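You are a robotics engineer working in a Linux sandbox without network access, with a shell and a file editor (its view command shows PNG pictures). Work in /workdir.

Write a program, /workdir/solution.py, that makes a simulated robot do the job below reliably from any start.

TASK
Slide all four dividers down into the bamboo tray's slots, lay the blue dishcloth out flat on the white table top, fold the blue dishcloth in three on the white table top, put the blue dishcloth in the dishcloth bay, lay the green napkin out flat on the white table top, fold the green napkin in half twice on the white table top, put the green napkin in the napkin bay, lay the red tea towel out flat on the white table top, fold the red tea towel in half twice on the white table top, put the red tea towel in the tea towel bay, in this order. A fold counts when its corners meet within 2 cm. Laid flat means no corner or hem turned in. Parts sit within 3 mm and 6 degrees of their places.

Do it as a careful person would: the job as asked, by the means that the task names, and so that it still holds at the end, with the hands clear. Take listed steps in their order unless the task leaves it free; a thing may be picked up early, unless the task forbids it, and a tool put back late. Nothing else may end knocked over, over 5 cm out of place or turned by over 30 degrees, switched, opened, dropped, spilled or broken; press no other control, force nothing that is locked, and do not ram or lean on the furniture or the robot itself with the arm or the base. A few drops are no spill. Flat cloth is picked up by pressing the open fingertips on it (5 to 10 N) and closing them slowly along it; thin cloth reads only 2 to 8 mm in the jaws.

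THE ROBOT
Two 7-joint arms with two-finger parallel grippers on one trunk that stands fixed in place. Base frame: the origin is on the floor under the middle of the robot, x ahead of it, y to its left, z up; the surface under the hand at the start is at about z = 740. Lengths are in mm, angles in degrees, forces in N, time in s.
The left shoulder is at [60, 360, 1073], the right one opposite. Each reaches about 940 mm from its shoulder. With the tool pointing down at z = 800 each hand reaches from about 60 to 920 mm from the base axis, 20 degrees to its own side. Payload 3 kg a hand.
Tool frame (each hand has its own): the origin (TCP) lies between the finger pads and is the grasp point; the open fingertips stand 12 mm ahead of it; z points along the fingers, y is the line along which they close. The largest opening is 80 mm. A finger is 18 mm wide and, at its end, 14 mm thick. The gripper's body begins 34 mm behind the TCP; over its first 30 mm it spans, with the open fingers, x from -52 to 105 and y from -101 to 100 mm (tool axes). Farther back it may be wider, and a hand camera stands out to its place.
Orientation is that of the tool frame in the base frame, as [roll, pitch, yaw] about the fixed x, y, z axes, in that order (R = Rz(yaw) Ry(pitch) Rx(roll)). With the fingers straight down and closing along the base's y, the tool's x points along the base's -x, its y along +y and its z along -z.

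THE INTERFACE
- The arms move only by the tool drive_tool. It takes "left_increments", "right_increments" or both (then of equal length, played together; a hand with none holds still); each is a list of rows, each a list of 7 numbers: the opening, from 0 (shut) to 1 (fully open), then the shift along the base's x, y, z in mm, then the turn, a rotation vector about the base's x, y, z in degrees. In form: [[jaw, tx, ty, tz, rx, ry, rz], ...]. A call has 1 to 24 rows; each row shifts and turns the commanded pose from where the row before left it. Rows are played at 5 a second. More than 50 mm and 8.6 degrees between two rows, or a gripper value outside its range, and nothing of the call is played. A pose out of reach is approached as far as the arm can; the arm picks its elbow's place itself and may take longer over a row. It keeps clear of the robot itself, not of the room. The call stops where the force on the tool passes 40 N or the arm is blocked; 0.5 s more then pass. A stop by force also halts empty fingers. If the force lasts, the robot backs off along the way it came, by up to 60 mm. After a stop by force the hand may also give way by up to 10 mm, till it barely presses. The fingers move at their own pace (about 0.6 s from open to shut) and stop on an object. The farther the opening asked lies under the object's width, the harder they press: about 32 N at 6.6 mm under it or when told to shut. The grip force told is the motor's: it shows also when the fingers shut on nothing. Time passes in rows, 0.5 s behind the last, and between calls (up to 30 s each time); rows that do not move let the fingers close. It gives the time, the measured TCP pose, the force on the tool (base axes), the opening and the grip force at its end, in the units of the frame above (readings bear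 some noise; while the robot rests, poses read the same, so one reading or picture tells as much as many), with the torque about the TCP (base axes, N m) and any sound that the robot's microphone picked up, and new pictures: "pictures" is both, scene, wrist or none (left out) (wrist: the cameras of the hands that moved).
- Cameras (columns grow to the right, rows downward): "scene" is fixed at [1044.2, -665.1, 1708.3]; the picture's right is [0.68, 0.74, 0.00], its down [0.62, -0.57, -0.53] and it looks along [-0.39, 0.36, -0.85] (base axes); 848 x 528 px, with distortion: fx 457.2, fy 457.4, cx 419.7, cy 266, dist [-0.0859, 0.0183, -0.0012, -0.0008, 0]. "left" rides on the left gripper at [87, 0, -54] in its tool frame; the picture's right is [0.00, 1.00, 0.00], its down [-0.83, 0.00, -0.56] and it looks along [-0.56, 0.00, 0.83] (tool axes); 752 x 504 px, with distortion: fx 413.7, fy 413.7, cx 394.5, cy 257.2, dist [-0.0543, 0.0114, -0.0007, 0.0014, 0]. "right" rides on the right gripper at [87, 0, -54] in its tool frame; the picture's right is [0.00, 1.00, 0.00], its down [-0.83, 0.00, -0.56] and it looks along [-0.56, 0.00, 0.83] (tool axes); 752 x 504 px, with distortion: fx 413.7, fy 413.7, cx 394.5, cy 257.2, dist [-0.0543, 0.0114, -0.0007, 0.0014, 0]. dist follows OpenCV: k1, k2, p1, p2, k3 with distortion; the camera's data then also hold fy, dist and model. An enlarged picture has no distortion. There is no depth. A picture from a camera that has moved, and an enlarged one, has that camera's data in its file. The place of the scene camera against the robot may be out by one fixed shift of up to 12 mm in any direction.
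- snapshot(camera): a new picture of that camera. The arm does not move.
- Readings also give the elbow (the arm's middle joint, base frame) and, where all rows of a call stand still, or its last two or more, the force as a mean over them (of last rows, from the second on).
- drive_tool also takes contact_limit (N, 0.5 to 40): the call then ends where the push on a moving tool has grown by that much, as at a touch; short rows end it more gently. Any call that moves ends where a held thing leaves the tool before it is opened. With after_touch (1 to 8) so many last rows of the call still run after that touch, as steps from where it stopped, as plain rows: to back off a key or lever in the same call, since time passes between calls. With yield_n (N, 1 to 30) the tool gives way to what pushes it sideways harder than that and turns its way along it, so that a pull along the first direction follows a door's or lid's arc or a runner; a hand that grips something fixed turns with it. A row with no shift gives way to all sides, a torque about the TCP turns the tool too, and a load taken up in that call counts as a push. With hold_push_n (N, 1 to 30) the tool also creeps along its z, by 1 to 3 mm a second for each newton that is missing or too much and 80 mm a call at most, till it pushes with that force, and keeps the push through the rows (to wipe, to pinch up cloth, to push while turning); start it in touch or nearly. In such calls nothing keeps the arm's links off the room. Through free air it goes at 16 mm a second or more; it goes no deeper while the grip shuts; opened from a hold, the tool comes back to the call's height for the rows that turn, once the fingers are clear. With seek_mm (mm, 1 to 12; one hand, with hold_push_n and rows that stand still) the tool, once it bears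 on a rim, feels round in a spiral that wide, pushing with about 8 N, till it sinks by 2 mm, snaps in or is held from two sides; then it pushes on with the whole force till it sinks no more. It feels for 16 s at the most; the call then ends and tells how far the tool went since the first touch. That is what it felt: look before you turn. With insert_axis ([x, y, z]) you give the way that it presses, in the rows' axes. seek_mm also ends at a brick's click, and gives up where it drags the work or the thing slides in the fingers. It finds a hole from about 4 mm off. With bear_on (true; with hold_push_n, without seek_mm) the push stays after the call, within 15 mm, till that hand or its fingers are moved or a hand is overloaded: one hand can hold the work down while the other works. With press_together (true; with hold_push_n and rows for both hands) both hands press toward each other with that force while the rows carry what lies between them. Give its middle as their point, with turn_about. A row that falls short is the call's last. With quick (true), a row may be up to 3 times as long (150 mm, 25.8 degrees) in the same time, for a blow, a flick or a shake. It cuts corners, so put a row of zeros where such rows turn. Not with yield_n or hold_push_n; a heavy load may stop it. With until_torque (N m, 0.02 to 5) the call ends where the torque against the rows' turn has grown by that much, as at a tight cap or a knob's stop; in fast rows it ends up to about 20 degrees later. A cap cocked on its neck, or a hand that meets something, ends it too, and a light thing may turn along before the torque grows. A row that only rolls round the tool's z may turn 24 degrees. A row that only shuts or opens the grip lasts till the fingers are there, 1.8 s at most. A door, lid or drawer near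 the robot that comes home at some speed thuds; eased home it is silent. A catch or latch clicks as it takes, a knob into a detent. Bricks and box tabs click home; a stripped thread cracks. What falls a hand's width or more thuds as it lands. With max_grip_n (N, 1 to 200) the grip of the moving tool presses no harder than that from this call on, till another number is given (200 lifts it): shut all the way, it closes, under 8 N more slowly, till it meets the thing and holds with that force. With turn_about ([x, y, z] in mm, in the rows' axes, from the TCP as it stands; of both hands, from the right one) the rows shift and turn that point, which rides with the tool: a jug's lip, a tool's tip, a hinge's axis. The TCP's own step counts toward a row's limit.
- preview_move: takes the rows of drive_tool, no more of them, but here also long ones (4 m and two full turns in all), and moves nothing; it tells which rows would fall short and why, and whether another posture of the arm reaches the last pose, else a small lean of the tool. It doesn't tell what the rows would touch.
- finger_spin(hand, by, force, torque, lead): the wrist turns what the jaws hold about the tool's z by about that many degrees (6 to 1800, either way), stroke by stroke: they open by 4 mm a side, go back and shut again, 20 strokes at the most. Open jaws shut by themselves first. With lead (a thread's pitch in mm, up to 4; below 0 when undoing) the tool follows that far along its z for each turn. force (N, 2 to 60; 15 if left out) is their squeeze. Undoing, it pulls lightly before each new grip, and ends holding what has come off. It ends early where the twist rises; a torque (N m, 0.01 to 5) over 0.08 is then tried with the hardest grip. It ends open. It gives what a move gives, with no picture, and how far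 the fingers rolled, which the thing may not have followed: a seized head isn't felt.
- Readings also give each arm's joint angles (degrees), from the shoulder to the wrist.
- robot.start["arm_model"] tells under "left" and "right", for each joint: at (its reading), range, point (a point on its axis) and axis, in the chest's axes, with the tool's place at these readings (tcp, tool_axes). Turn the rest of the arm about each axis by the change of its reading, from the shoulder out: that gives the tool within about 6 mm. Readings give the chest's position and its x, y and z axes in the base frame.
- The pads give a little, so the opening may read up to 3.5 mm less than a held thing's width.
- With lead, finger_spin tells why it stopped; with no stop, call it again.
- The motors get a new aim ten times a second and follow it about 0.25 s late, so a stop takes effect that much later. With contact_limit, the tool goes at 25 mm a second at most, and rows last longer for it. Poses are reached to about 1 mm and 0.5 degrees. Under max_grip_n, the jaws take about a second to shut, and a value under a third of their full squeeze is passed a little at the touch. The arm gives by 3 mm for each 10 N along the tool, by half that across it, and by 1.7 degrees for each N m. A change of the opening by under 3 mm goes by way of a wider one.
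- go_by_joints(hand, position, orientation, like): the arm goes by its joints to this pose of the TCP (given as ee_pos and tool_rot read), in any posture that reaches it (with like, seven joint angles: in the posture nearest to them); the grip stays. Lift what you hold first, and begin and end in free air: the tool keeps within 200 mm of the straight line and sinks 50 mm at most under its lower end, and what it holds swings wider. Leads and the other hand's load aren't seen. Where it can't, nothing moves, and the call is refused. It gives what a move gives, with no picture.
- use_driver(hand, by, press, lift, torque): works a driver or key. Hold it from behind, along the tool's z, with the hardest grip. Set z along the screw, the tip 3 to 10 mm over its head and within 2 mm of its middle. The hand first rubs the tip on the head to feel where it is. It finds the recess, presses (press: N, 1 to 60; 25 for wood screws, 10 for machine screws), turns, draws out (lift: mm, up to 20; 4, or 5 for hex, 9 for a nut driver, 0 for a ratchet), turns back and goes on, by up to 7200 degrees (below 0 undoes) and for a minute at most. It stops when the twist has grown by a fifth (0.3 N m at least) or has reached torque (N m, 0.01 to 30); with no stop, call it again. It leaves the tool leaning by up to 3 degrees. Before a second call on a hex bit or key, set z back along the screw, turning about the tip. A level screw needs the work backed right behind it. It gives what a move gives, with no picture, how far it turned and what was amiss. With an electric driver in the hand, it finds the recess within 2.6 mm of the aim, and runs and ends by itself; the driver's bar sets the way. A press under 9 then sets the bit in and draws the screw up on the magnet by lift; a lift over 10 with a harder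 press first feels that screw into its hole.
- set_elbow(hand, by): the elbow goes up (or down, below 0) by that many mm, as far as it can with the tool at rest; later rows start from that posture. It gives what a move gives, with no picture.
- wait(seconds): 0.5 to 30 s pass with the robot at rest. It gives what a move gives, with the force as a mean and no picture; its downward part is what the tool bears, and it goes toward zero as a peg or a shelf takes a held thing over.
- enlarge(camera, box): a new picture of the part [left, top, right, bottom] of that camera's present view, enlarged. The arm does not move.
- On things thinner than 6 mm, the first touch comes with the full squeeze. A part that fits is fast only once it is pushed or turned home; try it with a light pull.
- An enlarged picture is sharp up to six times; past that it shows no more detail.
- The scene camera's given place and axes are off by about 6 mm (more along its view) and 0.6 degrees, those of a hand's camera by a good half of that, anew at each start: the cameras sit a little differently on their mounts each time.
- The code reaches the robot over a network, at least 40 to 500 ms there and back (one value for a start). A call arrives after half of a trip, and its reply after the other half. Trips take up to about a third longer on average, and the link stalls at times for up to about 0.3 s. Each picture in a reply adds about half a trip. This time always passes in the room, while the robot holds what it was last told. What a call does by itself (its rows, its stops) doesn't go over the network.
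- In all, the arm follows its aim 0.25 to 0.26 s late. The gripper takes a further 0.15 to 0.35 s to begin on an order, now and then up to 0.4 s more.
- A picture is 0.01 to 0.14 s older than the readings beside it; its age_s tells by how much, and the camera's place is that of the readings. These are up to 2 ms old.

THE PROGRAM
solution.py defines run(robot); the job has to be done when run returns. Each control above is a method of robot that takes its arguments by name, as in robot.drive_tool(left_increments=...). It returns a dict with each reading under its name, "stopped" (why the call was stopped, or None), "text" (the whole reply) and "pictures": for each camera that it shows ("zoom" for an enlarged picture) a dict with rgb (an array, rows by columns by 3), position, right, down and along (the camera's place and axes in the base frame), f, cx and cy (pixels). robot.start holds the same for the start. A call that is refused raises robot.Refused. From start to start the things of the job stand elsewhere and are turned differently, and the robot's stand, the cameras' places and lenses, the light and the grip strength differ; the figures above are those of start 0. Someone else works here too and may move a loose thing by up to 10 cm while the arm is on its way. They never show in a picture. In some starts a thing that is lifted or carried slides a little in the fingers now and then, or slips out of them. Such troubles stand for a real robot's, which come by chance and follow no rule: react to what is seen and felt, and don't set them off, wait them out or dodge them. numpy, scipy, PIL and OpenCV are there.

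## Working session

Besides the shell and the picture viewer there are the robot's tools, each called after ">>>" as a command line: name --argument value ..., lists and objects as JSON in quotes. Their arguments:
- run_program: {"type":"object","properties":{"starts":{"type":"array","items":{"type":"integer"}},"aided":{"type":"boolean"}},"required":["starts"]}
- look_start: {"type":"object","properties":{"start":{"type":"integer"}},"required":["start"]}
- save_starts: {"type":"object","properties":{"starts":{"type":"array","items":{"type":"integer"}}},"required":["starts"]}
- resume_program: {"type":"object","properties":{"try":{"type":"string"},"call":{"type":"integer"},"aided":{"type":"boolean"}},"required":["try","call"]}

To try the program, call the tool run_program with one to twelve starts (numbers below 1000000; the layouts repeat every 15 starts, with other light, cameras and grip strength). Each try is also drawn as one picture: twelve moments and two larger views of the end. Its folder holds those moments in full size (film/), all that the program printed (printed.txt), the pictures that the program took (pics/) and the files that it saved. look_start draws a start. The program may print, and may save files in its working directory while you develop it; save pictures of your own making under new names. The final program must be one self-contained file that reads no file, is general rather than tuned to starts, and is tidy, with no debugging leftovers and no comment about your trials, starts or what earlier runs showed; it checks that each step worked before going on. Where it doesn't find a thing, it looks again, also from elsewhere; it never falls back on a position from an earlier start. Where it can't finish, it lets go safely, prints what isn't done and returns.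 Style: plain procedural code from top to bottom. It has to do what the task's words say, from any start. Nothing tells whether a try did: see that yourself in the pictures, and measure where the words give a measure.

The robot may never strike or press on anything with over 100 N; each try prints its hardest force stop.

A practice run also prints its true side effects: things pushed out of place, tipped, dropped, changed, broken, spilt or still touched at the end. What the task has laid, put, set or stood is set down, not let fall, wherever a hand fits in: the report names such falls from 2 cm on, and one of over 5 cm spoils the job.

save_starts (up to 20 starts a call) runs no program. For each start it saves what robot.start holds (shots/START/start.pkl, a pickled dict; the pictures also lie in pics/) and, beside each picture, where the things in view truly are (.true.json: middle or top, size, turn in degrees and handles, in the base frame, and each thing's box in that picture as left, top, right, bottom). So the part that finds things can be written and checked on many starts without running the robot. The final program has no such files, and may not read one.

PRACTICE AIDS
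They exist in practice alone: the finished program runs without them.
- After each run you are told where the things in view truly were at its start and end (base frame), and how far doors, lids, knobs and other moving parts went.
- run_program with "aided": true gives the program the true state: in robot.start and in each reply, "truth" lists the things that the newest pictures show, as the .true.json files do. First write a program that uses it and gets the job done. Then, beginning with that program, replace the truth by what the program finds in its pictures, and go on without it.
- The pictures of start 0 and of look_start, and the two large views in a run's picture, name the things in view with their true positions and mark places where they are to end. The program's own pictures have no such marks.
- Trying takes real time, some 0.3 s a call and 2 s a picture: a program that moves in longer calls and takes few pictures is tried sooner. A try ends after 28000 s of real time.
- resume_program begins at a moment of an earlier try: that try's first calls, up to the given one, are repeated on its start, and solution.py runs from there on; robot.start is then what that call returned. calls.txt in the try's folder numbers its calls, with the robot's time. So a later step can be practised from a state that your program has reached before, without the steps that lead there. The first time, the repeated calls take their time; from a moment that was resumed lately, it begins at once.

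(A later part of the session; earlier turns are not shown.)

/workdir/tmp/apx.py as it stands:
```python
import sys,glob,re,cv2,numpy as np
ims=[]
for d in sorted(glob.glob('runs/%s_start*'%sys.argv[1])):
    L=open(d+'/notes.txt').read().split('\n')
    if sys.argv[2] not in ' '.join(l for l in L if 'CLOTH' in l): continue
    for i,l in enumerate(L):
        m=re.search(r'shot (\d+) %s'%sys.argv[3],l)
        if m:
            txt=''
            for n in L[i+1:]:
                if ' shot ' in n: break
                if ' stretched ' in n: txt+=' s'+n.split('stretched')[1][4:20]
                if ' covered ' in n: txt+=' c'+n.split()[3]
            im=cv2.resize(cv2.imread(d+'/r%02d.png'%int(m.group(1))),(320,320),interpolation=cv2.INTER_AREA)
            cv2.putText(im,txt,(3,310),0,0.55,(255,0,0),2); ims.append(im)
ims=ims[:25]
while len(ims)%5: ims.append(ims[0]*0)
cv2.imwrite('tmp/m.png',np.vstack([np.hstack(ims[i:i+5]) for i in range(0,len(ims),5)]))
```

View /workdir/tmp/m.png

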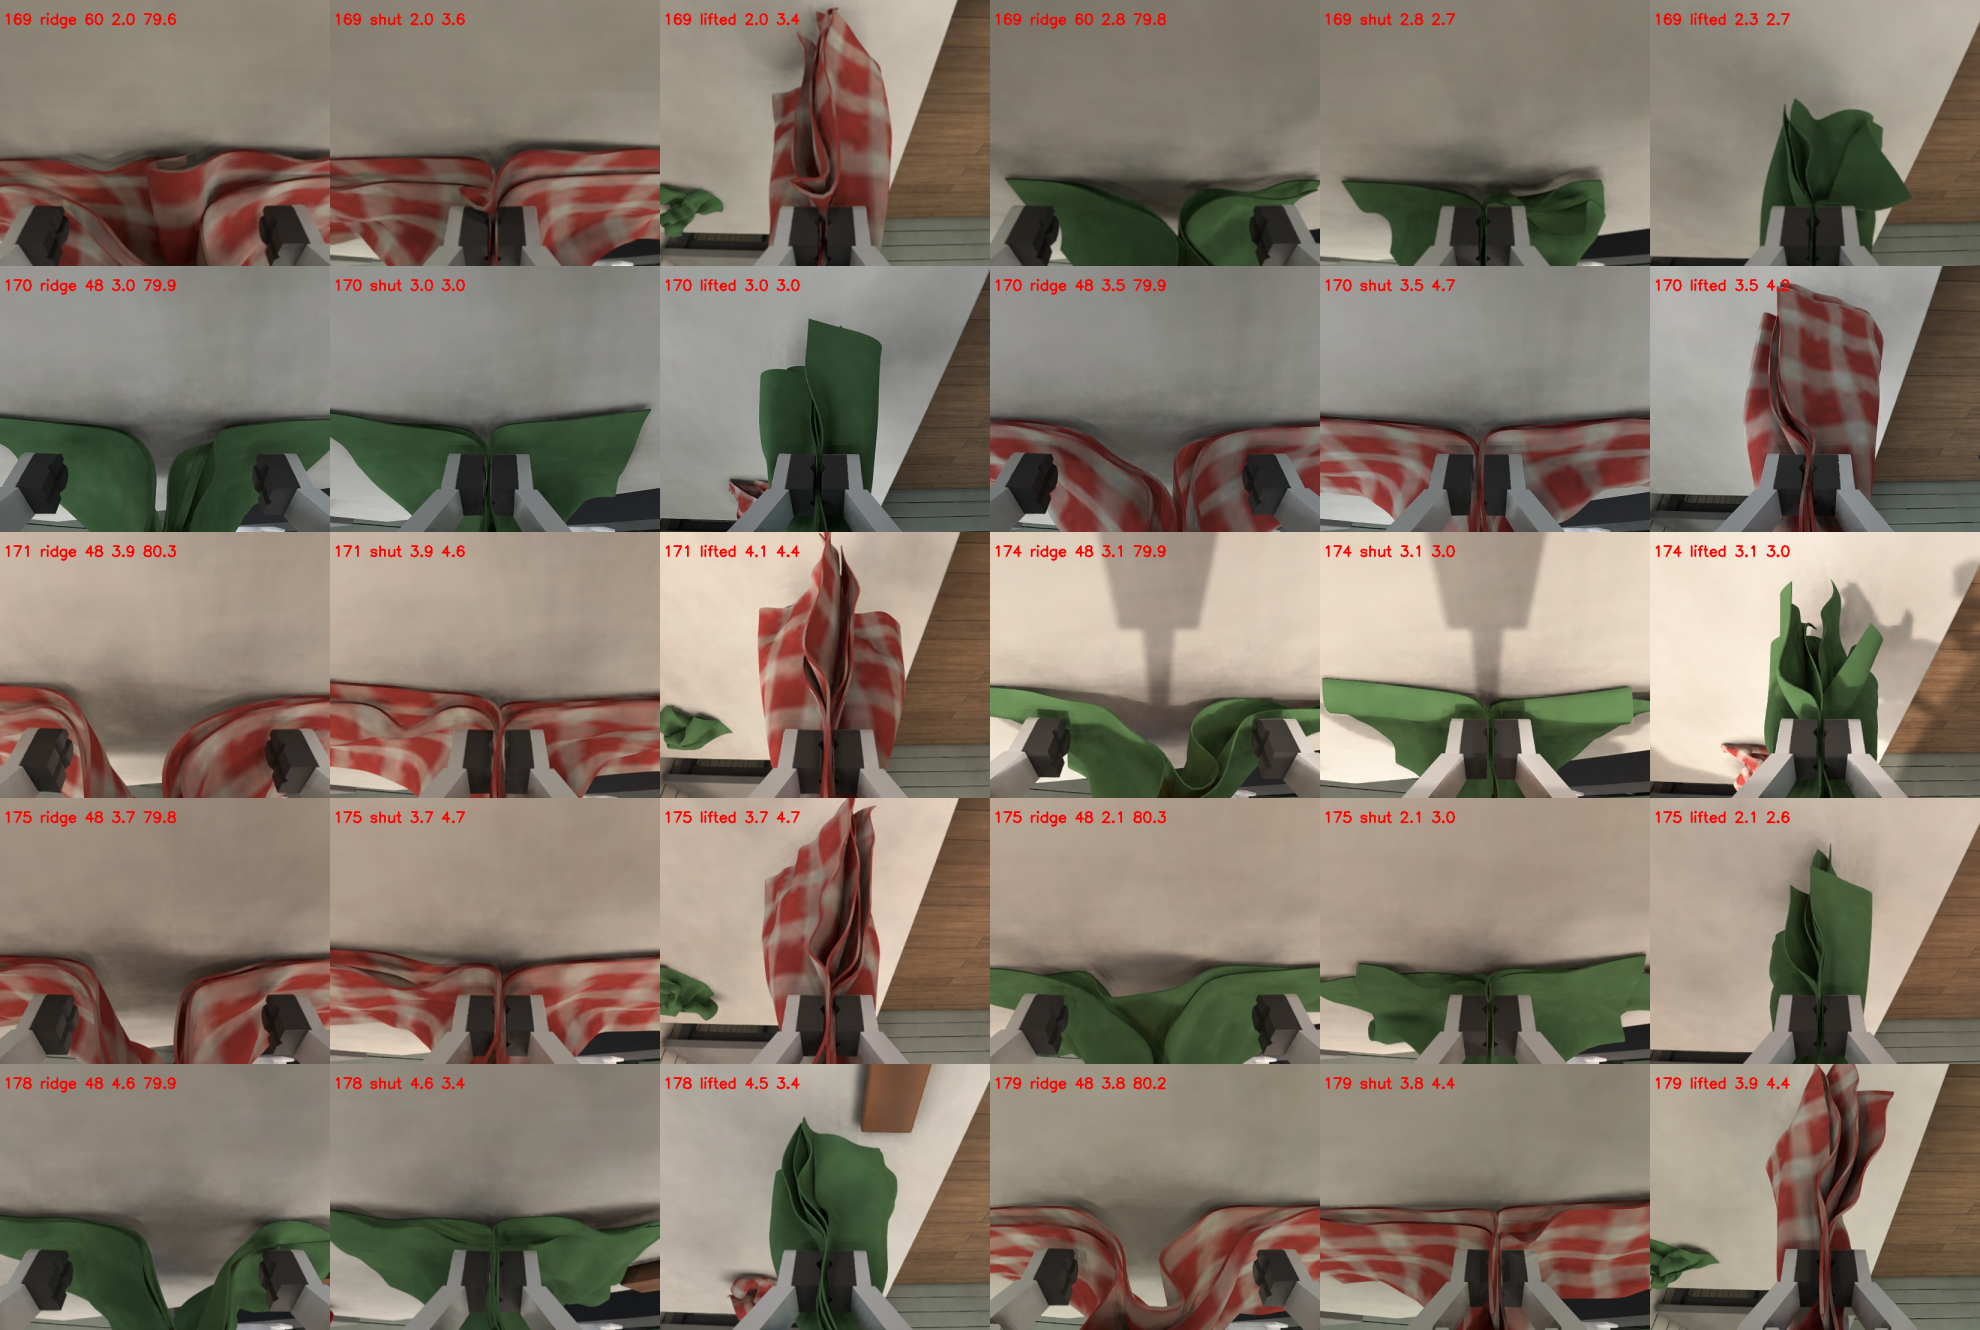

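```bash
cd /workdir && F=""; for d in runs/038_start*; do for b in 0 6; do if [ -f $d/w$(printf %02d $((b+6))).png ]; then for i in 1 2 3; do F="$F $d/w$(printf %02d $((b+i))).png"; done; fi; done; done; cat > tmp/wm.py <<'E'
import sys,cv2,numpy as np
ims=[cv2.resize(cv2.imread(f),(330,266),interpolation=cv2.INTER_AREA) for f in sys.argv[1:]]
while len(ims)%6: ims.append(ims[0]*0)
cv2.imwrite('tmp/m2.png',np.vstack([np.hstack(ims[i:i+6]) for i in range(0,len(ims),6)]))
E
python3 tmp/wm.py $F; python3 tmp/apx.py '038' 'green' apex;  sed -n '/450\] shot/,/498/p' runs/038_start174/notes.txt; sed -n '/335\] shot/,/351\] shot/p' runs/038_start176/notes.txt; sed -n 1,22p runs/038_start172/notes.txt | cut -c1-150
```

```text
[173 450] shot 15 flat > folded once area 29992 at [640.3  59.5] [120.6 249.8 119.8 250.1] [5.7 5.2]
[178 464] pinch {'left': [50, 754.9, 0.1]}
[181 470] shot 16 folded once > folded once area 30103 at [633.1  55.7] [125.8 249.2 121.2 240.8] [5.7 5.6]
[186 480] pinch {'left': [57, 755.1, 2.8]}
[195 498] ridge 48 [3.1, 3.0] [-1.6  0.8 48.4] [-3.   0.5 10.4] None
[139 335] shot 11 crumpled > flat area 60062 at [605.1  69. ] [237.7 239.  253.2 250.6] [7.1 8.5]
[143 345] pinch {'left': [42, 753.7, 1.7], 'right': [42, 753.6, 0.0]}
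[146 351] shot 12 flat > crumpled area 60884 at [608.2  68.6] [241.5 244.6 253.5 248.4] [7.3 8.5]
[7 19] calibrated [ 751.7 -506.3  740.     0.1    0.     0. ] 532 [-1.3 -5.2 -1.8 -0.3 -0.2  0.4] [0.26, 0.01] 460.0
[17 51] short [369. 292. 215. 138.  62.  19.] 3
[25 74] left 188 [ 0.   4.6  7.3  0.1  0.3 -0.3]
[29 94] shot 1 aside green napkin area 18843 at [784.4 172.1] [155.2 191.7 155.2 191.7] [73.  63.2]
[33 105] pinch {'left': [70, 758.0, 8.6]}
[38 116] CLOTH green napkin
[40 122] shot 2 take 0 0.22 area 13893 at [873.9 342.5] [131.3 162.8 192.7  16.2] [52.7 23.8]
[44 137] pinch {'left': [60, 753.4, 2.2]}
[45 138] held {'left': [2.2, 0]}
[49 155] shot 3 partner B area 32882 at [685.1  21.6] [166.7 208.5 178.6 266. ] [24.5 38.3]
[53 167] pinch {'right': [44, 753.4, 1.9]}
[54 168] held {'right': [1.8, 0]}
[57 176] stretched 228 291 [2.2, 1.8] stopped in row 10 (right hand): the force on the tool changed by as mu
[61 187] shot 4 apex False area 34908 at [758.5  -3.2] [221.2 250.1 221.2 250.1] [ 94.6 130.6]
[66 208] shot 5 partner B area 31819 at [699.9  22.6] [211.1 263.7 121.6 241. ] [26.5 57.5]
[70 218] pinch {'right': [44, 753.4, 2.0]}
[71 220] held {'right': [2.0, 0]}
[74 227] stretched 235 296 [2.2, 2.0] stopped in row 10 (left hand): the force on the tool changed by as muc
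[78 238] shot 6 apex False area 33265 at [753.9   1.5] [215.6 246.9 215.6 246.9] [ 87.4 122.2]
[83 259] shot 7 partner B area 33030 at [701.9  14.2] [228.8 300.1 116.4 248.9] [31.9 79.1]
[87 269] pinch {'right': [44, 753.4, 1.9]}
[88 271] held {'right': [1.9, 0]}
```

View /workdir/tmp/m2.png

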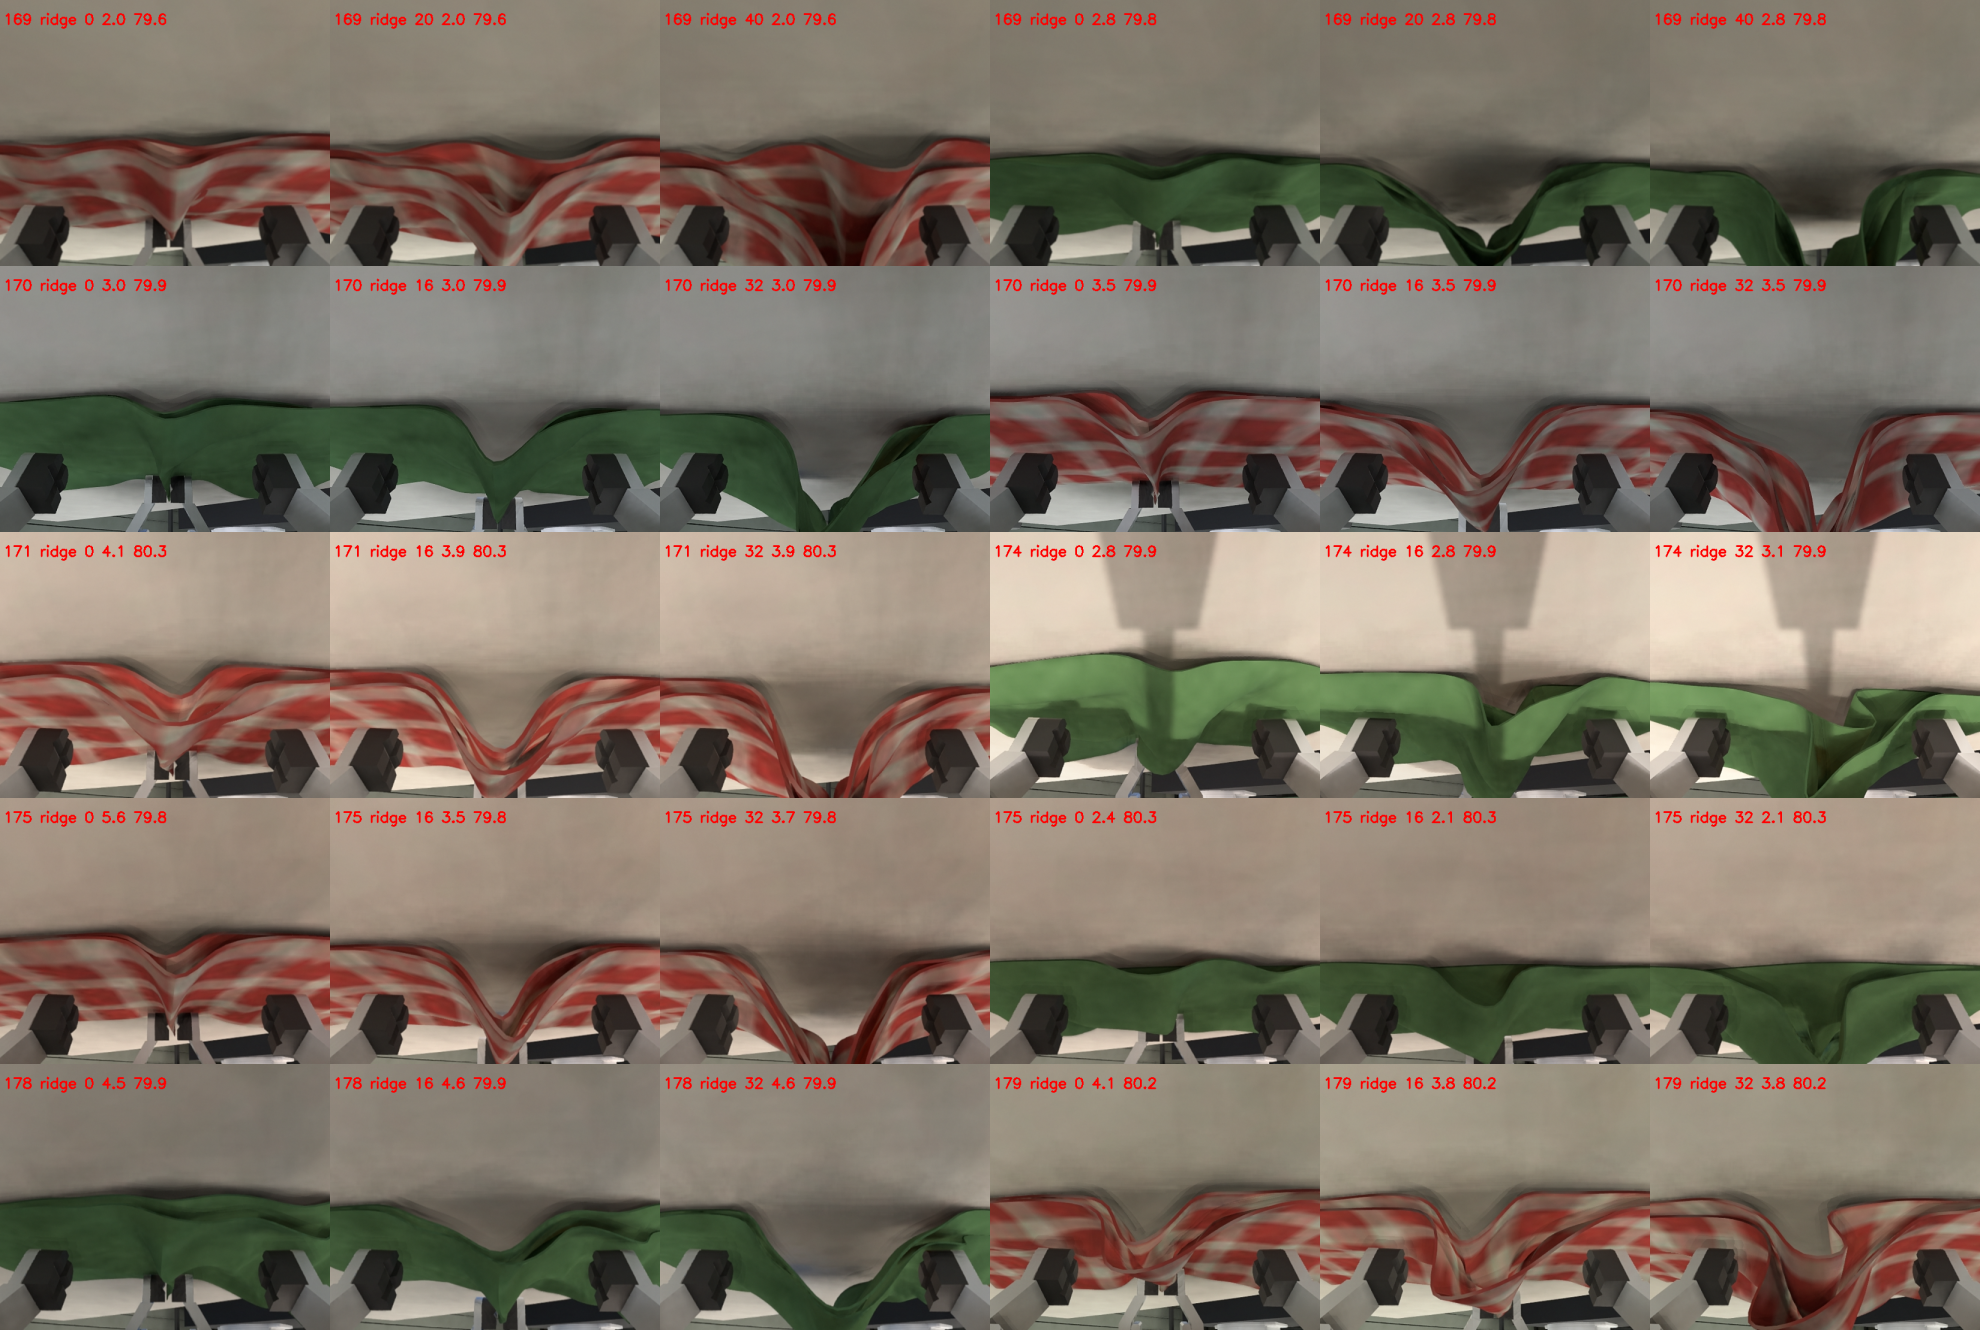

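View /workdir/tmp/m.png

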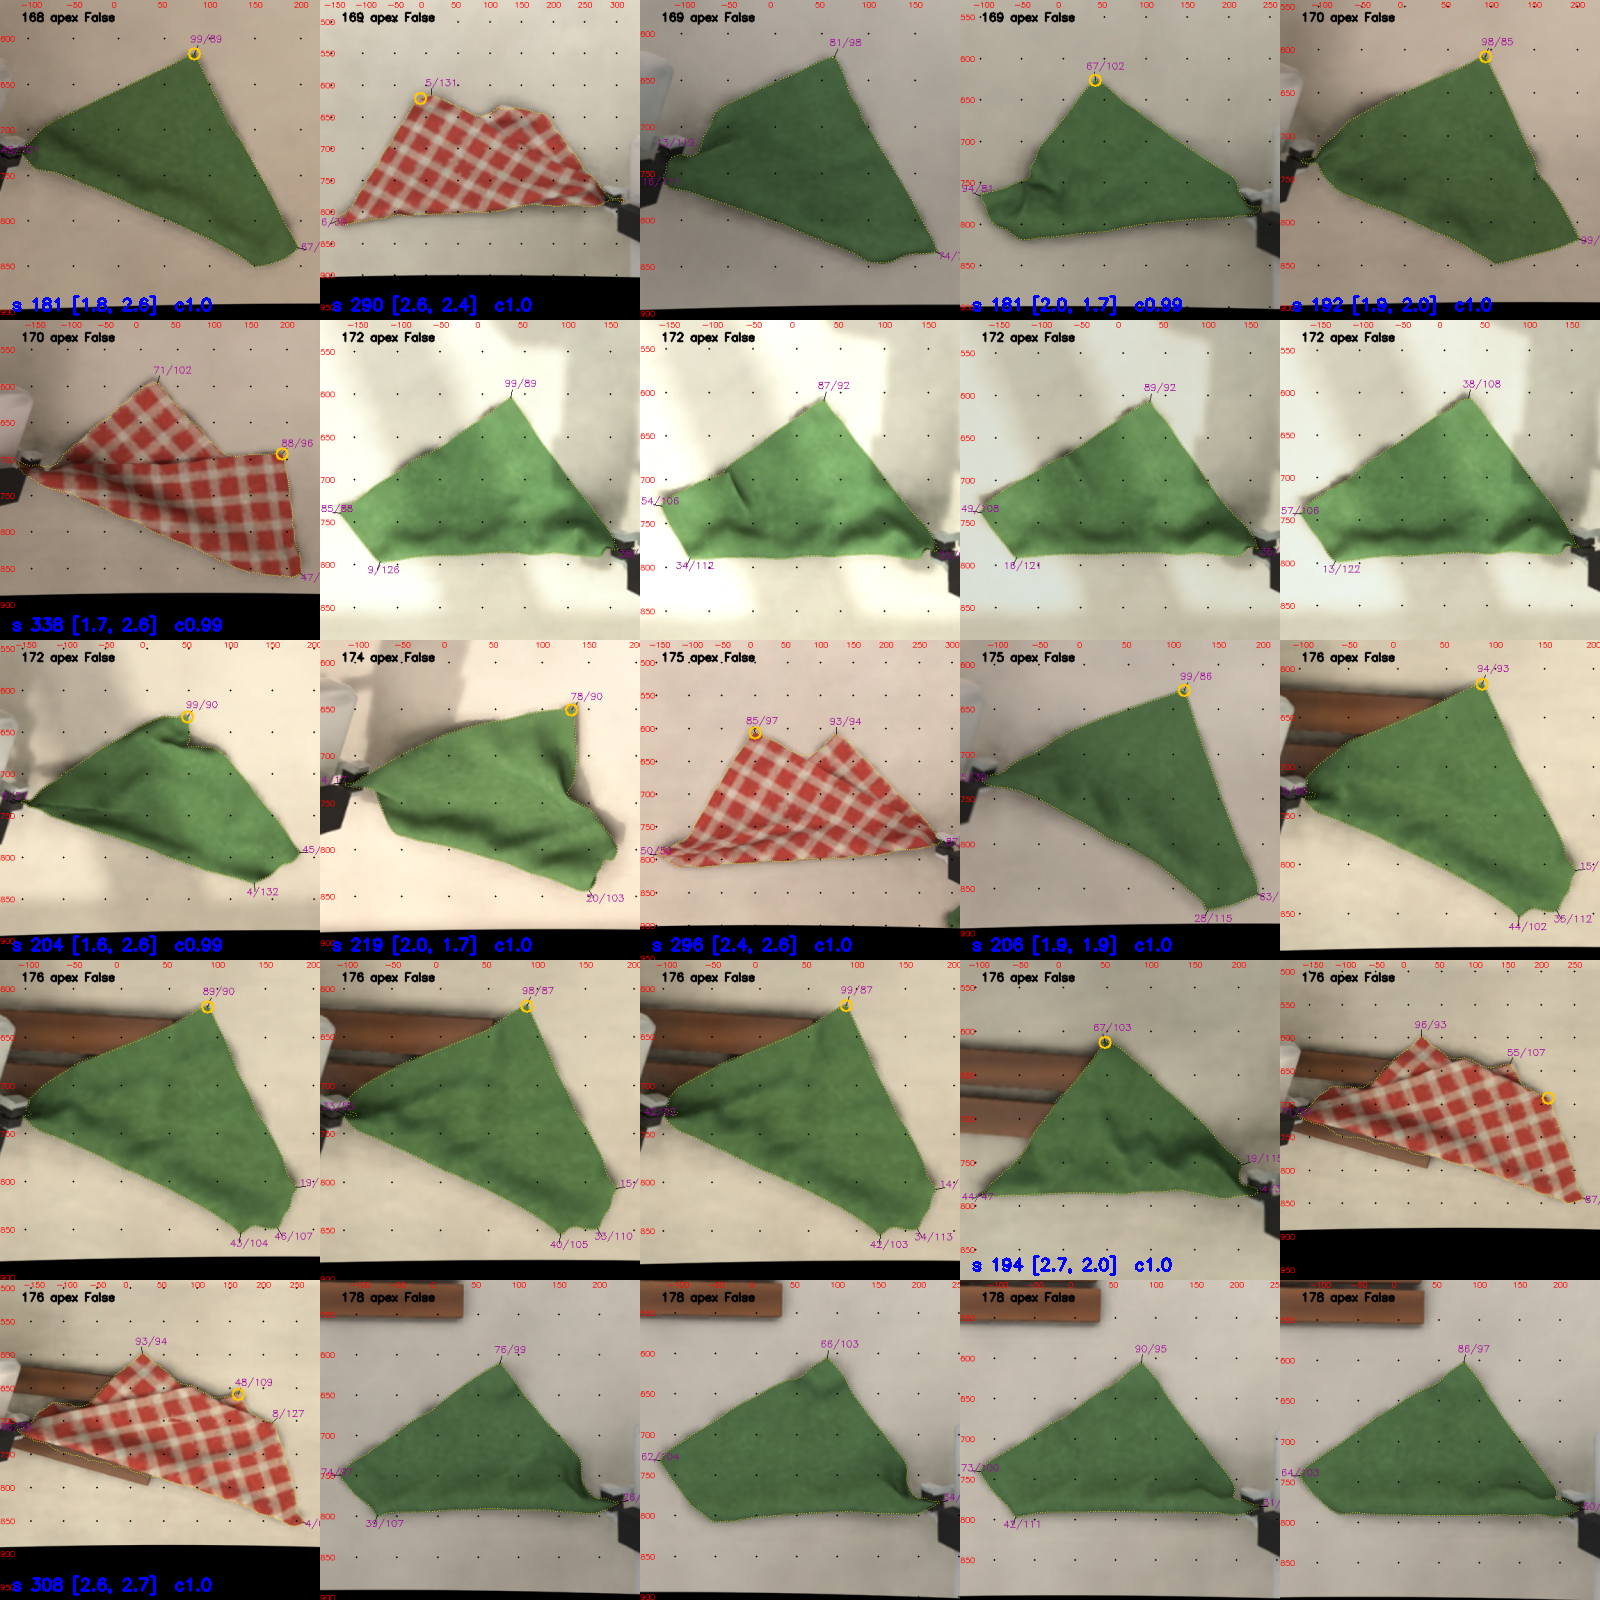

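```bash
cd /workdir; wc -l src/*.py; cat src/a_motion.py src/f_handling.py
```

```text
  187 src/a_motion.py
  124 src/b_camera.py
  240 src/c_wood.py
  385 src/d_dividers.py
  158 src/e_outline.py
  230 src/f_handling.py
  382 src/g_flatten.py
  218 src/h_folding.py
   35 src/i_run.py
 1959 total
import itertools
import math

import cv2
import numpy as np
from scipy import ndimage, optimize
from scipy.spatial.transform import Rotation

# Lengths are in mm, angles in degrees, forces in N; places are in the robot's base frame.
HANDS = ("left", "right")
DOWN = np.diag([-1.0, 1.0, -1.0])
UP = np.array([0.0, 0.0, 1.0])
SHOULDER = {"left": np.array([60.0, 360.0, 1073.0]), "right": np.array([60.0, -360.0, 1073.0])}
CAMERA_IN_TOOL = np.array([87.0, 0.0, -54.0])
CAMERA_PITCH = 34.3
FINGERTIP = 12.0
TABLE = 740.0

state = {}


# ---------------------------------------------------------------- geometry

def unit(v):
    return np.asarray(v, float) / max(np.linalg.norm(v), 1e-9)


def heading(angle):
    return np.array([math.cos(math.radians(angle)), math.sin(math.radians(angle)), 0.0])


def bearing(v):
    return math.degrees(math.atan2(v[1], v[0]))


def wrap(angle, period=360.0):
    return (angle + period / 2) % period - period / 2


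def turn(axis, angle):
    return Rotation.from_rotvec(unit(axis) * angle, degrees=True).as_matrix()


def at(p, z):
    return np.array([p[0], p[1], z], float)


def tool(yaw, lean=0.0, toward=0.0):
    """Fingers down, turned by yaw, their tips then swung by lean toward the given bearing."""
    return turn(heading(toward - 90), lean) @ turn(UP, yaw) @ DOWN


def reach_margin(hand, p, R):
    """How much farther the arm could stretch at this tool pose."""
    flange = np.asarray(p) - 207 * R[:, 2] - SHOULDER[hand]
    along = flange @ R[:, 2]
    return 700 - math.hypot(along, np.linalg.norm(flange - along * R[:, 2]) - 88)


# ---------------------------------------------------------------- motion

def position(hand):
    return np.array(state["reply"][hand + "_ee_pos"], float)


def orientation(hand):
    return Rotation.from_euler("xyz", state["reply"][hand + "_tool_rot"], degrees=True).as_matrix()


def opening(hand):
    return state["reply"][hand + "_grip_width"]


def aim(hand):
    return state["aim"][hand]


def take_reply(reply):
    """Keep the newest readings, and hold the tracked aim of each hand close to where it really is."""
    state["reply"] = reply
    for hand in HANDS:
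        p, R, jaw = aim(hand)
        miss = position(hand) - p
        twist = Rotation.from_matrix(orientation(hand) @ R.T).as_rotvec()
        gain = 1.0 if np.linalg.norm(miss) > 2.5 or np.linalg.norm(twist) > 0.02 else 0.3
        state["aim"][hand] = (p + gain * miss, Rotation.from_rotvec(gain * twist).as_matrix() @ R, jaw)
    return reply


def way(hand, p=None, R=None, jaw=None, speed=240.0, rows=1):
    """A waypoint of one hand; what is left out stays as it is. jaw is the opening in mm."""
    return {hand: (p, R, jaw), "speed": speed, "rows": rows}


def both(*ways):
    """Waypoints of different hands, to be reached together."""
    joined = {key: value for w in ways for key, value in w.items()}
    return {**joined, "speed": min(w["speed"] for w in ways), "rows": max(w["rows"] for w in ways)}


def yaw_and_swing(hand, R):
    """An orientation as a turn about the vertical, within the wrist's range, followed by a swing of the fingers."""
    quaternion = Rotation.from_matrix(R @ DOWN).as_quat()
    middle = 40.0 if hand == "right" else -40.0
    yaw = middle + wrap(2 * bearing(quaternion[[3, 2]]) - middle)
    return np.r_[yaw, Rotation.from_matrix(R @ tool(yaw).T).as_rotvec(degrees=True)]


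def go(*ways, pictures=None, tries=3, **options):
    """Drive through the waypoints in as few calls as possible; a plain move that falls short is taken up again."""
    hands = [h for h in HANDS if any(h in w for w in ways)]
    quick = any(w["speed"] > 250 for w in ways)
    now = dict(state["aim"])
    steps = []
    for w in ways:
        legs, count = {}, w["rows"]
        for h in hands:
            goal = [now[h][i] if v is None else v for i, v in enumerate(w.get(h, (None,) * 3))]
            legs[h] = [np.r_[p, yaw_and_swing(h, R), jaw] for p, R, jaw in (now[h], goal)]
            change = legs[h][1] - legs[h][0]
            count = max(count, math.ceil(np.linalg.norm(change[:3]) * 5 / w["speed"] - 1e-6),
                        math.ceil(1.1 * np.linalg.norm(change[3:7]) / (8.0 * max(1.0, w["speed"] / 250))))
        for k in range(count):
            rows = {}
            for h, (first, last) in legs.items():
                v = first + (last - first) * (k + 1) / count
                R = Rotation.from_rotvec(v[4:7], degrees=True).as_matrix() @ tool(v[3])
                spin = Rotation.from_matrix(R @ now[h][1].T).as_rotvec(degrees=True)
                rows[h] = [float(np.clip(v[7] / 80, 0, 1)), *map(float, v[:3] - now[h][0]), *map(float, spin)]
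                now[h] = (v[:3], R, v[7])
            steps.append((rows, dict(now)))
    for first in range(0, len(steps), 24):
        part = steps[first:first + 24]
        arguments = {h + "_increments": [rows[h] for rows, _ in part] for h in hands}
        if pictures and first + 24 >= len(steps):
            arguments["pictures"] = pictures
        state["aim"] = {**state["aim"], **{h: part[-1][1][h] for h in hands}}
        reply = take_reply(state["robot"].drive_tool(**arguments, **options, **({"quick": True} if quick else {})))
        if reply["stopped"]:
            break
        misses = [max(np.linalg.norm(position(h) - aims[h][0]) for h in hands) for _, aims in part]
        if misses[-1] > 15 and tries > 1 and not options:
            note("short", np.round(misses), tries)
            rest = steps[first + int(np.argmin(misses)):]
            return go(*[both(*[way(h, *aims[h]) for h in hands]) for _, aims in rest], pictures=pictures, tries=tries - 1)
    return reply


def begin(robot):
    state.update(robot=robot, reply=robot.start, aim={}, filled=[], white={}, mount={h: np.zeros(6) for h in HANDS})
    for hand in HANDS:
        shut = robot.start[hand + "_finger_force"] > 5
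        state["aim"][hand] = (position(hand), orientation(hand), 0.0 if shut else min(opening(hand), 80.0))


def camera_pose(p, yaw, tilt=0.0):
    """The tool pose that puts a hand's camera at p, looking down; tilt swings its view toward yaw."""
    R = tool(yaw, tilt - CAMERA_PITCH, yaw)
    return np.asarray(p, float) - R @ CAMERA_IN_TOOL, R


def park(hand):
    side = 1 if hand == "left" else -1
    return way(hand, [420, 470 * side, 1050], tool(0), speed=450)


def unwind(hand):
    """Bring an arm whose shoulder has wound itself round back to its plain posture; the hand has to be in free air."""
    if abs(state["reply"][hand + "_joint angles"][2]) > 60:
        note("unwind", hand, state["reply"][hand + "_joint angles"])
        try:
            take_reply(state["robot"].go_by_joints(hand=hand, position=[630, 340 if hand == "left" else -340, 1010],
                                                   orientation=[180, 0, 180], like=[0, 10, 0, 115, 0, 55, 0]))
        except state["robot"].Refused:
            pass


def viewpoint(hand, target, height, yaw, tilts=(0, 12, 24, 34)):
    """A tool pose in reach from which the camera has the target in view, as steeply as can be."""
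    inward = unit(at(SHOULDER[hand] - at(target, 0), 0))
    for shift in range(0, 600, 20):
        for tilt in tilts:
            eye = at(target, TABLE + height) - heading(yaw) * height * math.tan(math.radians(tilt)) * 0.85
            p, R = camera_pose(eye + shift * inward, yaw, tilt)
            if reach_margin(hand, p, R) > 8:
                return p, R
    return p, R


# ---------------------------------------------------------------- handling cloth

SIDE = {"left": 1, "right": -1}
OTHER = {"left": "right", "right": "left"}


def work_place(x, y=0.0):
    """A point of the table, with y counted from the line beside the tray on which the cloths are worked."""
    return np.array([x, np.clip(state["home"][1] + 505, -60, 60) + y, TABLE])


def reaching(hand, p, R):
    """The orientation R, leaning out no more than it must for the hand to reach p."""
    axis = heading(bearing(np.asarray(p) - SHOULDER[hand]) - 90)
    leans = np.arange(0, 71, 2.0)
    margins = [reach_margin(hand, p, turn(axis, lean) @ R) for lean in leans]
    return turn(axis, leans[np.argmax(np.minimum(margins, 8))]) @ R


def carry(hand, p, R, **pace):
    return way(hand, p, reaching(hand, p, R), **pace)


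def has_cloth(hand):
    return aim(hand)[2] < 0.1 and 0.8 < opening(hand) < 40


def both_hold():
    return all(map(has_cloth, HANDS))


def see_cloth(name, near, height):
    """Look down on a cloth till all of it shows. Gives its outline, and where the picture cuts that off."""
    for _ in range(3):
        hand = "left" if near[1] > 0 else "right"
        back = 0 if inside_tray(near) else 0.15 * height
        view = look(hand, near - [back, 0, 0], height, -180 * SIDE[hand], park(OTHER[hand]))
        outline, cut = outline_of(view, name)
        if outline is None or not cut.any():
            break
        near, height = at((outline.min(0) + outline.max(0)) / 2, TABLE), height + 40
    return outline, cut


def find_cloth(name, near, height=480):
    """As see_cloth, but a cloth that isn't there is sought all over the table. The outline is None if it is nowhere."""
    outline, cut = see_cloth(name, near, height)
    for place in (work_place(680, 300), work_place(680, -100), at(state["tray"], TABLE), work_place(900, 100)):
        if outline is None:
            outline, cut = see_cloth(name, place, 540)
    return outline, cut


def over(spot, R, height=0.0):
    """Where the TCP is when the fingertips' lowest edge stands this high over cloth at the spot."""
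    edge = FINGERTIP * R[:, 2] - 9 * R[:, 0] * np.clip(R[2, 0] * 8, -1, 1)
    return at(spot, TABLE + 3 + height) - edge


def leaning(hand, spot, yaw, lean=0.0, most=24):
    """The orientation for a pinch, leaning only so that both fingertips stay level; None where the spot is out of reach."""
    for change in sorted(range(-50, 19, 2), key=abs):
        R = tool(yaw, lean + change, yaw)
        if -most <= lean + change <= 23 and reach_margin(hand, over(spot, R, 28), R) > 2:
            return R
    return None


def press_on(poses, gaps, force):
    """Set the fingertips down on the cloth; poses gives each hand's spot and orientation. Gives whether they got there."""
    def above(height, **pace):
        return both(*[way(hand, over(spot, R, height), R, **pace) for hand, (spot, R) in poses.items()])

    for hand in poses:
        unwind(hand)
    go(both(*[carry(hand, over(spot, R, 80), R, jaw=gaps[hand], speed=450) for hand, (spot, R) in poses.items()],
            *[park(hand) for hand in HANDS if hand not in poses and not has_cloth(hand)]))
    if any(inside_tray(spot, 40) for spot, _ in poses.values()):
        go(above(9, speed=25), contact_limit=4)
    else:
        go(above(28, speed=140), above(6, speed=60))
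    if any(np.linalg.norm((position(hand) - over(spot, R))[:2]) > 10 for hand, (spot, R) in poses.items()):
        note("press_on missed", [position(hand) - over(spot, R) for hand, (spot, R) in poses.items()])
        return False
    for _ in range(3):
        go(both(*[way(hand, rows=5) for hand in poses]), hold_push_n=force)
        if all(state["reply"][hand + "_force"][2] > force / 3 for hand in poses):
            break
    return True


def pinch(poses, gaps, force=7):
    """Press the open fingertips on the cloth and close them slowly along it. Gives whether every hand got hold."""
    if press_on(poses, gaps, force):
        for _ in range(3):
            if not go(both(*[way(hand, jaw=0, rows=3) for hand in poses]), hold_push_n=force)["stopped"]:
                break
    note("pinch", {h: (gaps[h], position(h)[2], opening(h)) for h in poses})
    return all(map(has_cloth, poses))


def rise(hands, height=70):
    go(both(*[carry(hand, aim(hand)[0] + height * UP, aim(hand)[1], speed=200) for hand in hands]))


def let_go(hands, gap=60):
    if hands:
        go(both(*[way(hand, jaw=gap) for hand in hands]))
        rise(hands)


def release(hands, outward, gap):
    """Undo a pinch: the finger on the cloth's side stays where it is while the other one opens toward the bearing."""
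    shifts = {hand: at(aim(hand)[1][:, 1] * (aim(hand)[1][:, 1] @ heading(outward)), 0) for hand in hands}
    if go(both(*[way(hand, aim(hand)[0] + shifts[hand] * gap / 2, jaw=gap, rows=5) for hand in hands]),
          both(*[way(hand, rows=2) for hand in hands]))["stopped"]:
        go(both(*[way(hand, jaw=gap) for hand in hands]))
    rise(hands, 90)


def set_down_cloth():
    """Bring whatever cloth is still held well over the table, lower it, and let go with both hands."""
    for _ in range(3):
        held = [hand for hand in HANDS if has_cloth(hand)]
        nearest = min((position(hand)[0] for hand in held), default=np.inf)
        if nearest < state["edge"] + 90:
            rise(held, 70)
            inward = [state["edge"] + 230 - nearest, 0, 0]
            go(both(*[carry(hand, aim(hand)[0] + inward, aim(hand)[1], speed=150) if hand in held else park(hand) for hand in HANDS]))
    if held:
        floor = TABLE + 35 + TRAY_RIM * any(inside_tray(aim(hand)[0], 110) for hand in held)
        go(both(*[carry(hand, at(aim(hand)[0], min(floor, aim(hand)[0][2])), aim(hand)[1], speed=150) for hand in held]))
    let_go(HANDS)


def take_heap(outline, near):
    """Pinch a cloth near a point, well within its outline and clear of the tray's walls. Gives the hand that holds it, or None."""
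    points, depths = inner_points(outline)
    walls = distance_to(tray_shape()[1:], state["tray"], points + 30 * UP)
    merit = (np.minimum(depths, 40) - 3 * np.maximum(42 - walls, 0) - 3 * np.maximum(state["edge"] + 45 - points[:, 0], 0)
             - np.linalg.norm(points - near, axis=1) / 6)
    merits = {hand: merit - np.maximum(np.linalg.norm((points - SHOULDER[hand])[:, :2], axis=1) - 700, 0) ** 2 / 1000
              - 100 * (hand == "left") * inside_tray(points, 100) for hand in HANDS}
    hand = max(HANDS, key=lambda h: merits[h].max())
    spot = points[merits[hand].argmax()]
    gap = 70 if walls[merits[hand].argmax()] > 65 else 44
    R = leaning(hand, spot, bearing(spot - SHOULDER[hand]) - 180 * SIDE[hand], most=34)
    if R is not None and pinch({hand: (spot, R)}, {hand: gap}):
        return hand
    let_go([hand], gap)
    return None


def clear_work_area(names):
    """Move those of these cloths aside that lie where another one is to be spread out."""
    for name, aside in zip(names[::-1], (work_place(670, 430), work_place(880, 350))):
        near = work_place(750, 250)
        for _ in range(3):
            outline, _ = find_cloth(name, near)
            if outline is None or outline[:, 1].min() > work_place(0, 235)[1] - 40 * (outline[:, 0].min() > 790):
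                break
            shot("aside " + name, outline)
            near = middle_of(outline)
            hand = take_heap(outline, near)
            if hand:
                R, height = aim(hand)[1], TABLE + 0.75 * CLOTHS[name]["sides"][1]
                goal = aside if hand == "left" else work_place(680, 50)
                go(carry(hand, at(aim(hand)[0], height), R), carry(hand, at(goal, height), R), way(hand, rows=2),
                   carry(hand, at(goal, TABLE + 45), R, speed=150))
                near = at(position(hand), TABLE)
                set_down_cloth()


def hem_leans(axis, span):
    """The yaw and lean of each hand at a hem that runs from the right one to the left one; close together, they lean apart."""
    room = np.interp(wrap(axis - 90) + 90, [0, 45, 90, 135, 180], [255, 180, 180, 195, 285])
    lean = np.clip((room - span) / 6, 0, 17)
    return {hand: (axis - 90 - 90 * SIDE[hand], lean * (1 - 0.3 * SIDE[hand] * heading(axis)[0])) for hand in HANDS}


def hold(span, middle, height, axis, **pace):
    """The waypoint at which a held hem lies along this axis, this high over the place of its middle."""
    ways = []
    for hand, (yaw, lean) in hem_leans(axis, span).items():
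        R = tool(yaw, lean, yaw)
        ways.append(carry(hand, over(middle + SIDE[hand] * span / 2 * heading(axis), R, height), R, **pace))
    return both(*ways)


def swing(span, first, last, **pace):
    """Waypoints that take a held hem in small turns from one (middle, height, axis) to another."""
    count = max(math.ceil(abs(last[2] - first[2]) / 15), 1)
    return [hold(span, *[a + (b - a) * k / count for a, b in zip(first, last)], **pace) for k in range(count + 1)]


def axis_from(right, left):
    return wrap(bearing(left - right) - 90) + 90


def grip_across(corners, share):
    """The poses for pinching a cloth at its left and right side, this share of the way along it; None if out of reach."""
    right, left = corners[0] + share * (corners[1] - corners[0]), corners[3] + share * (corners[2] - corners[3])
    axis = axis_from(right, left)
    spots = {"left": at(left - 11 * heading(axis), TABLE), "right": at(right + 11 * heading(axis), TABLE)}
    leans = hem_leans(axis, np.linalg.norm(spots["left"] - spots["right"]))
    poses = {hand: (spot, leaning(hand, spot, *leans[hand], most=36)) for hand, spot in spots.items()}
    return poses if -15 < axis < 195 and all(R is not None for _, R in poses.values()) else None


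def fingertips(hand):
    """The spot of the table over which the fingertips' lowest edge stands, at that edge's height over a cloth."""
    return position(hand) - over([0, 0], orientation(hand)) + TABLE * UP


def take_across(poses, gap, force):
    """Pinch with both hands and try the hold. Gives the span, the middle and the axis of the line between them, or None."""
    if not poses:
        return None
    if pinch(poses, dict.fromkeys(HANDS, gap), force):
        left, right = (at(fingertips(hand), TABLE) for hand in HANDS)
        rise(HANDS, 10)
        note("across", [opening(h) for h in HANDS], left - poses["left"][0], right - poses["right"][0], [state["reply"][h + "_force"] for h in HANDS])
        if both_hold():
            return np.linalg.norm(left - right) + 1, (left + right) / 2, axis_from(right, left)
        rise(HANDS, -8)
    go(both(*[way(hand, jaw=gap, rows=5) for hand in HANDS]), hold_push_n=5)
    rise(HANDS)
    return None
```

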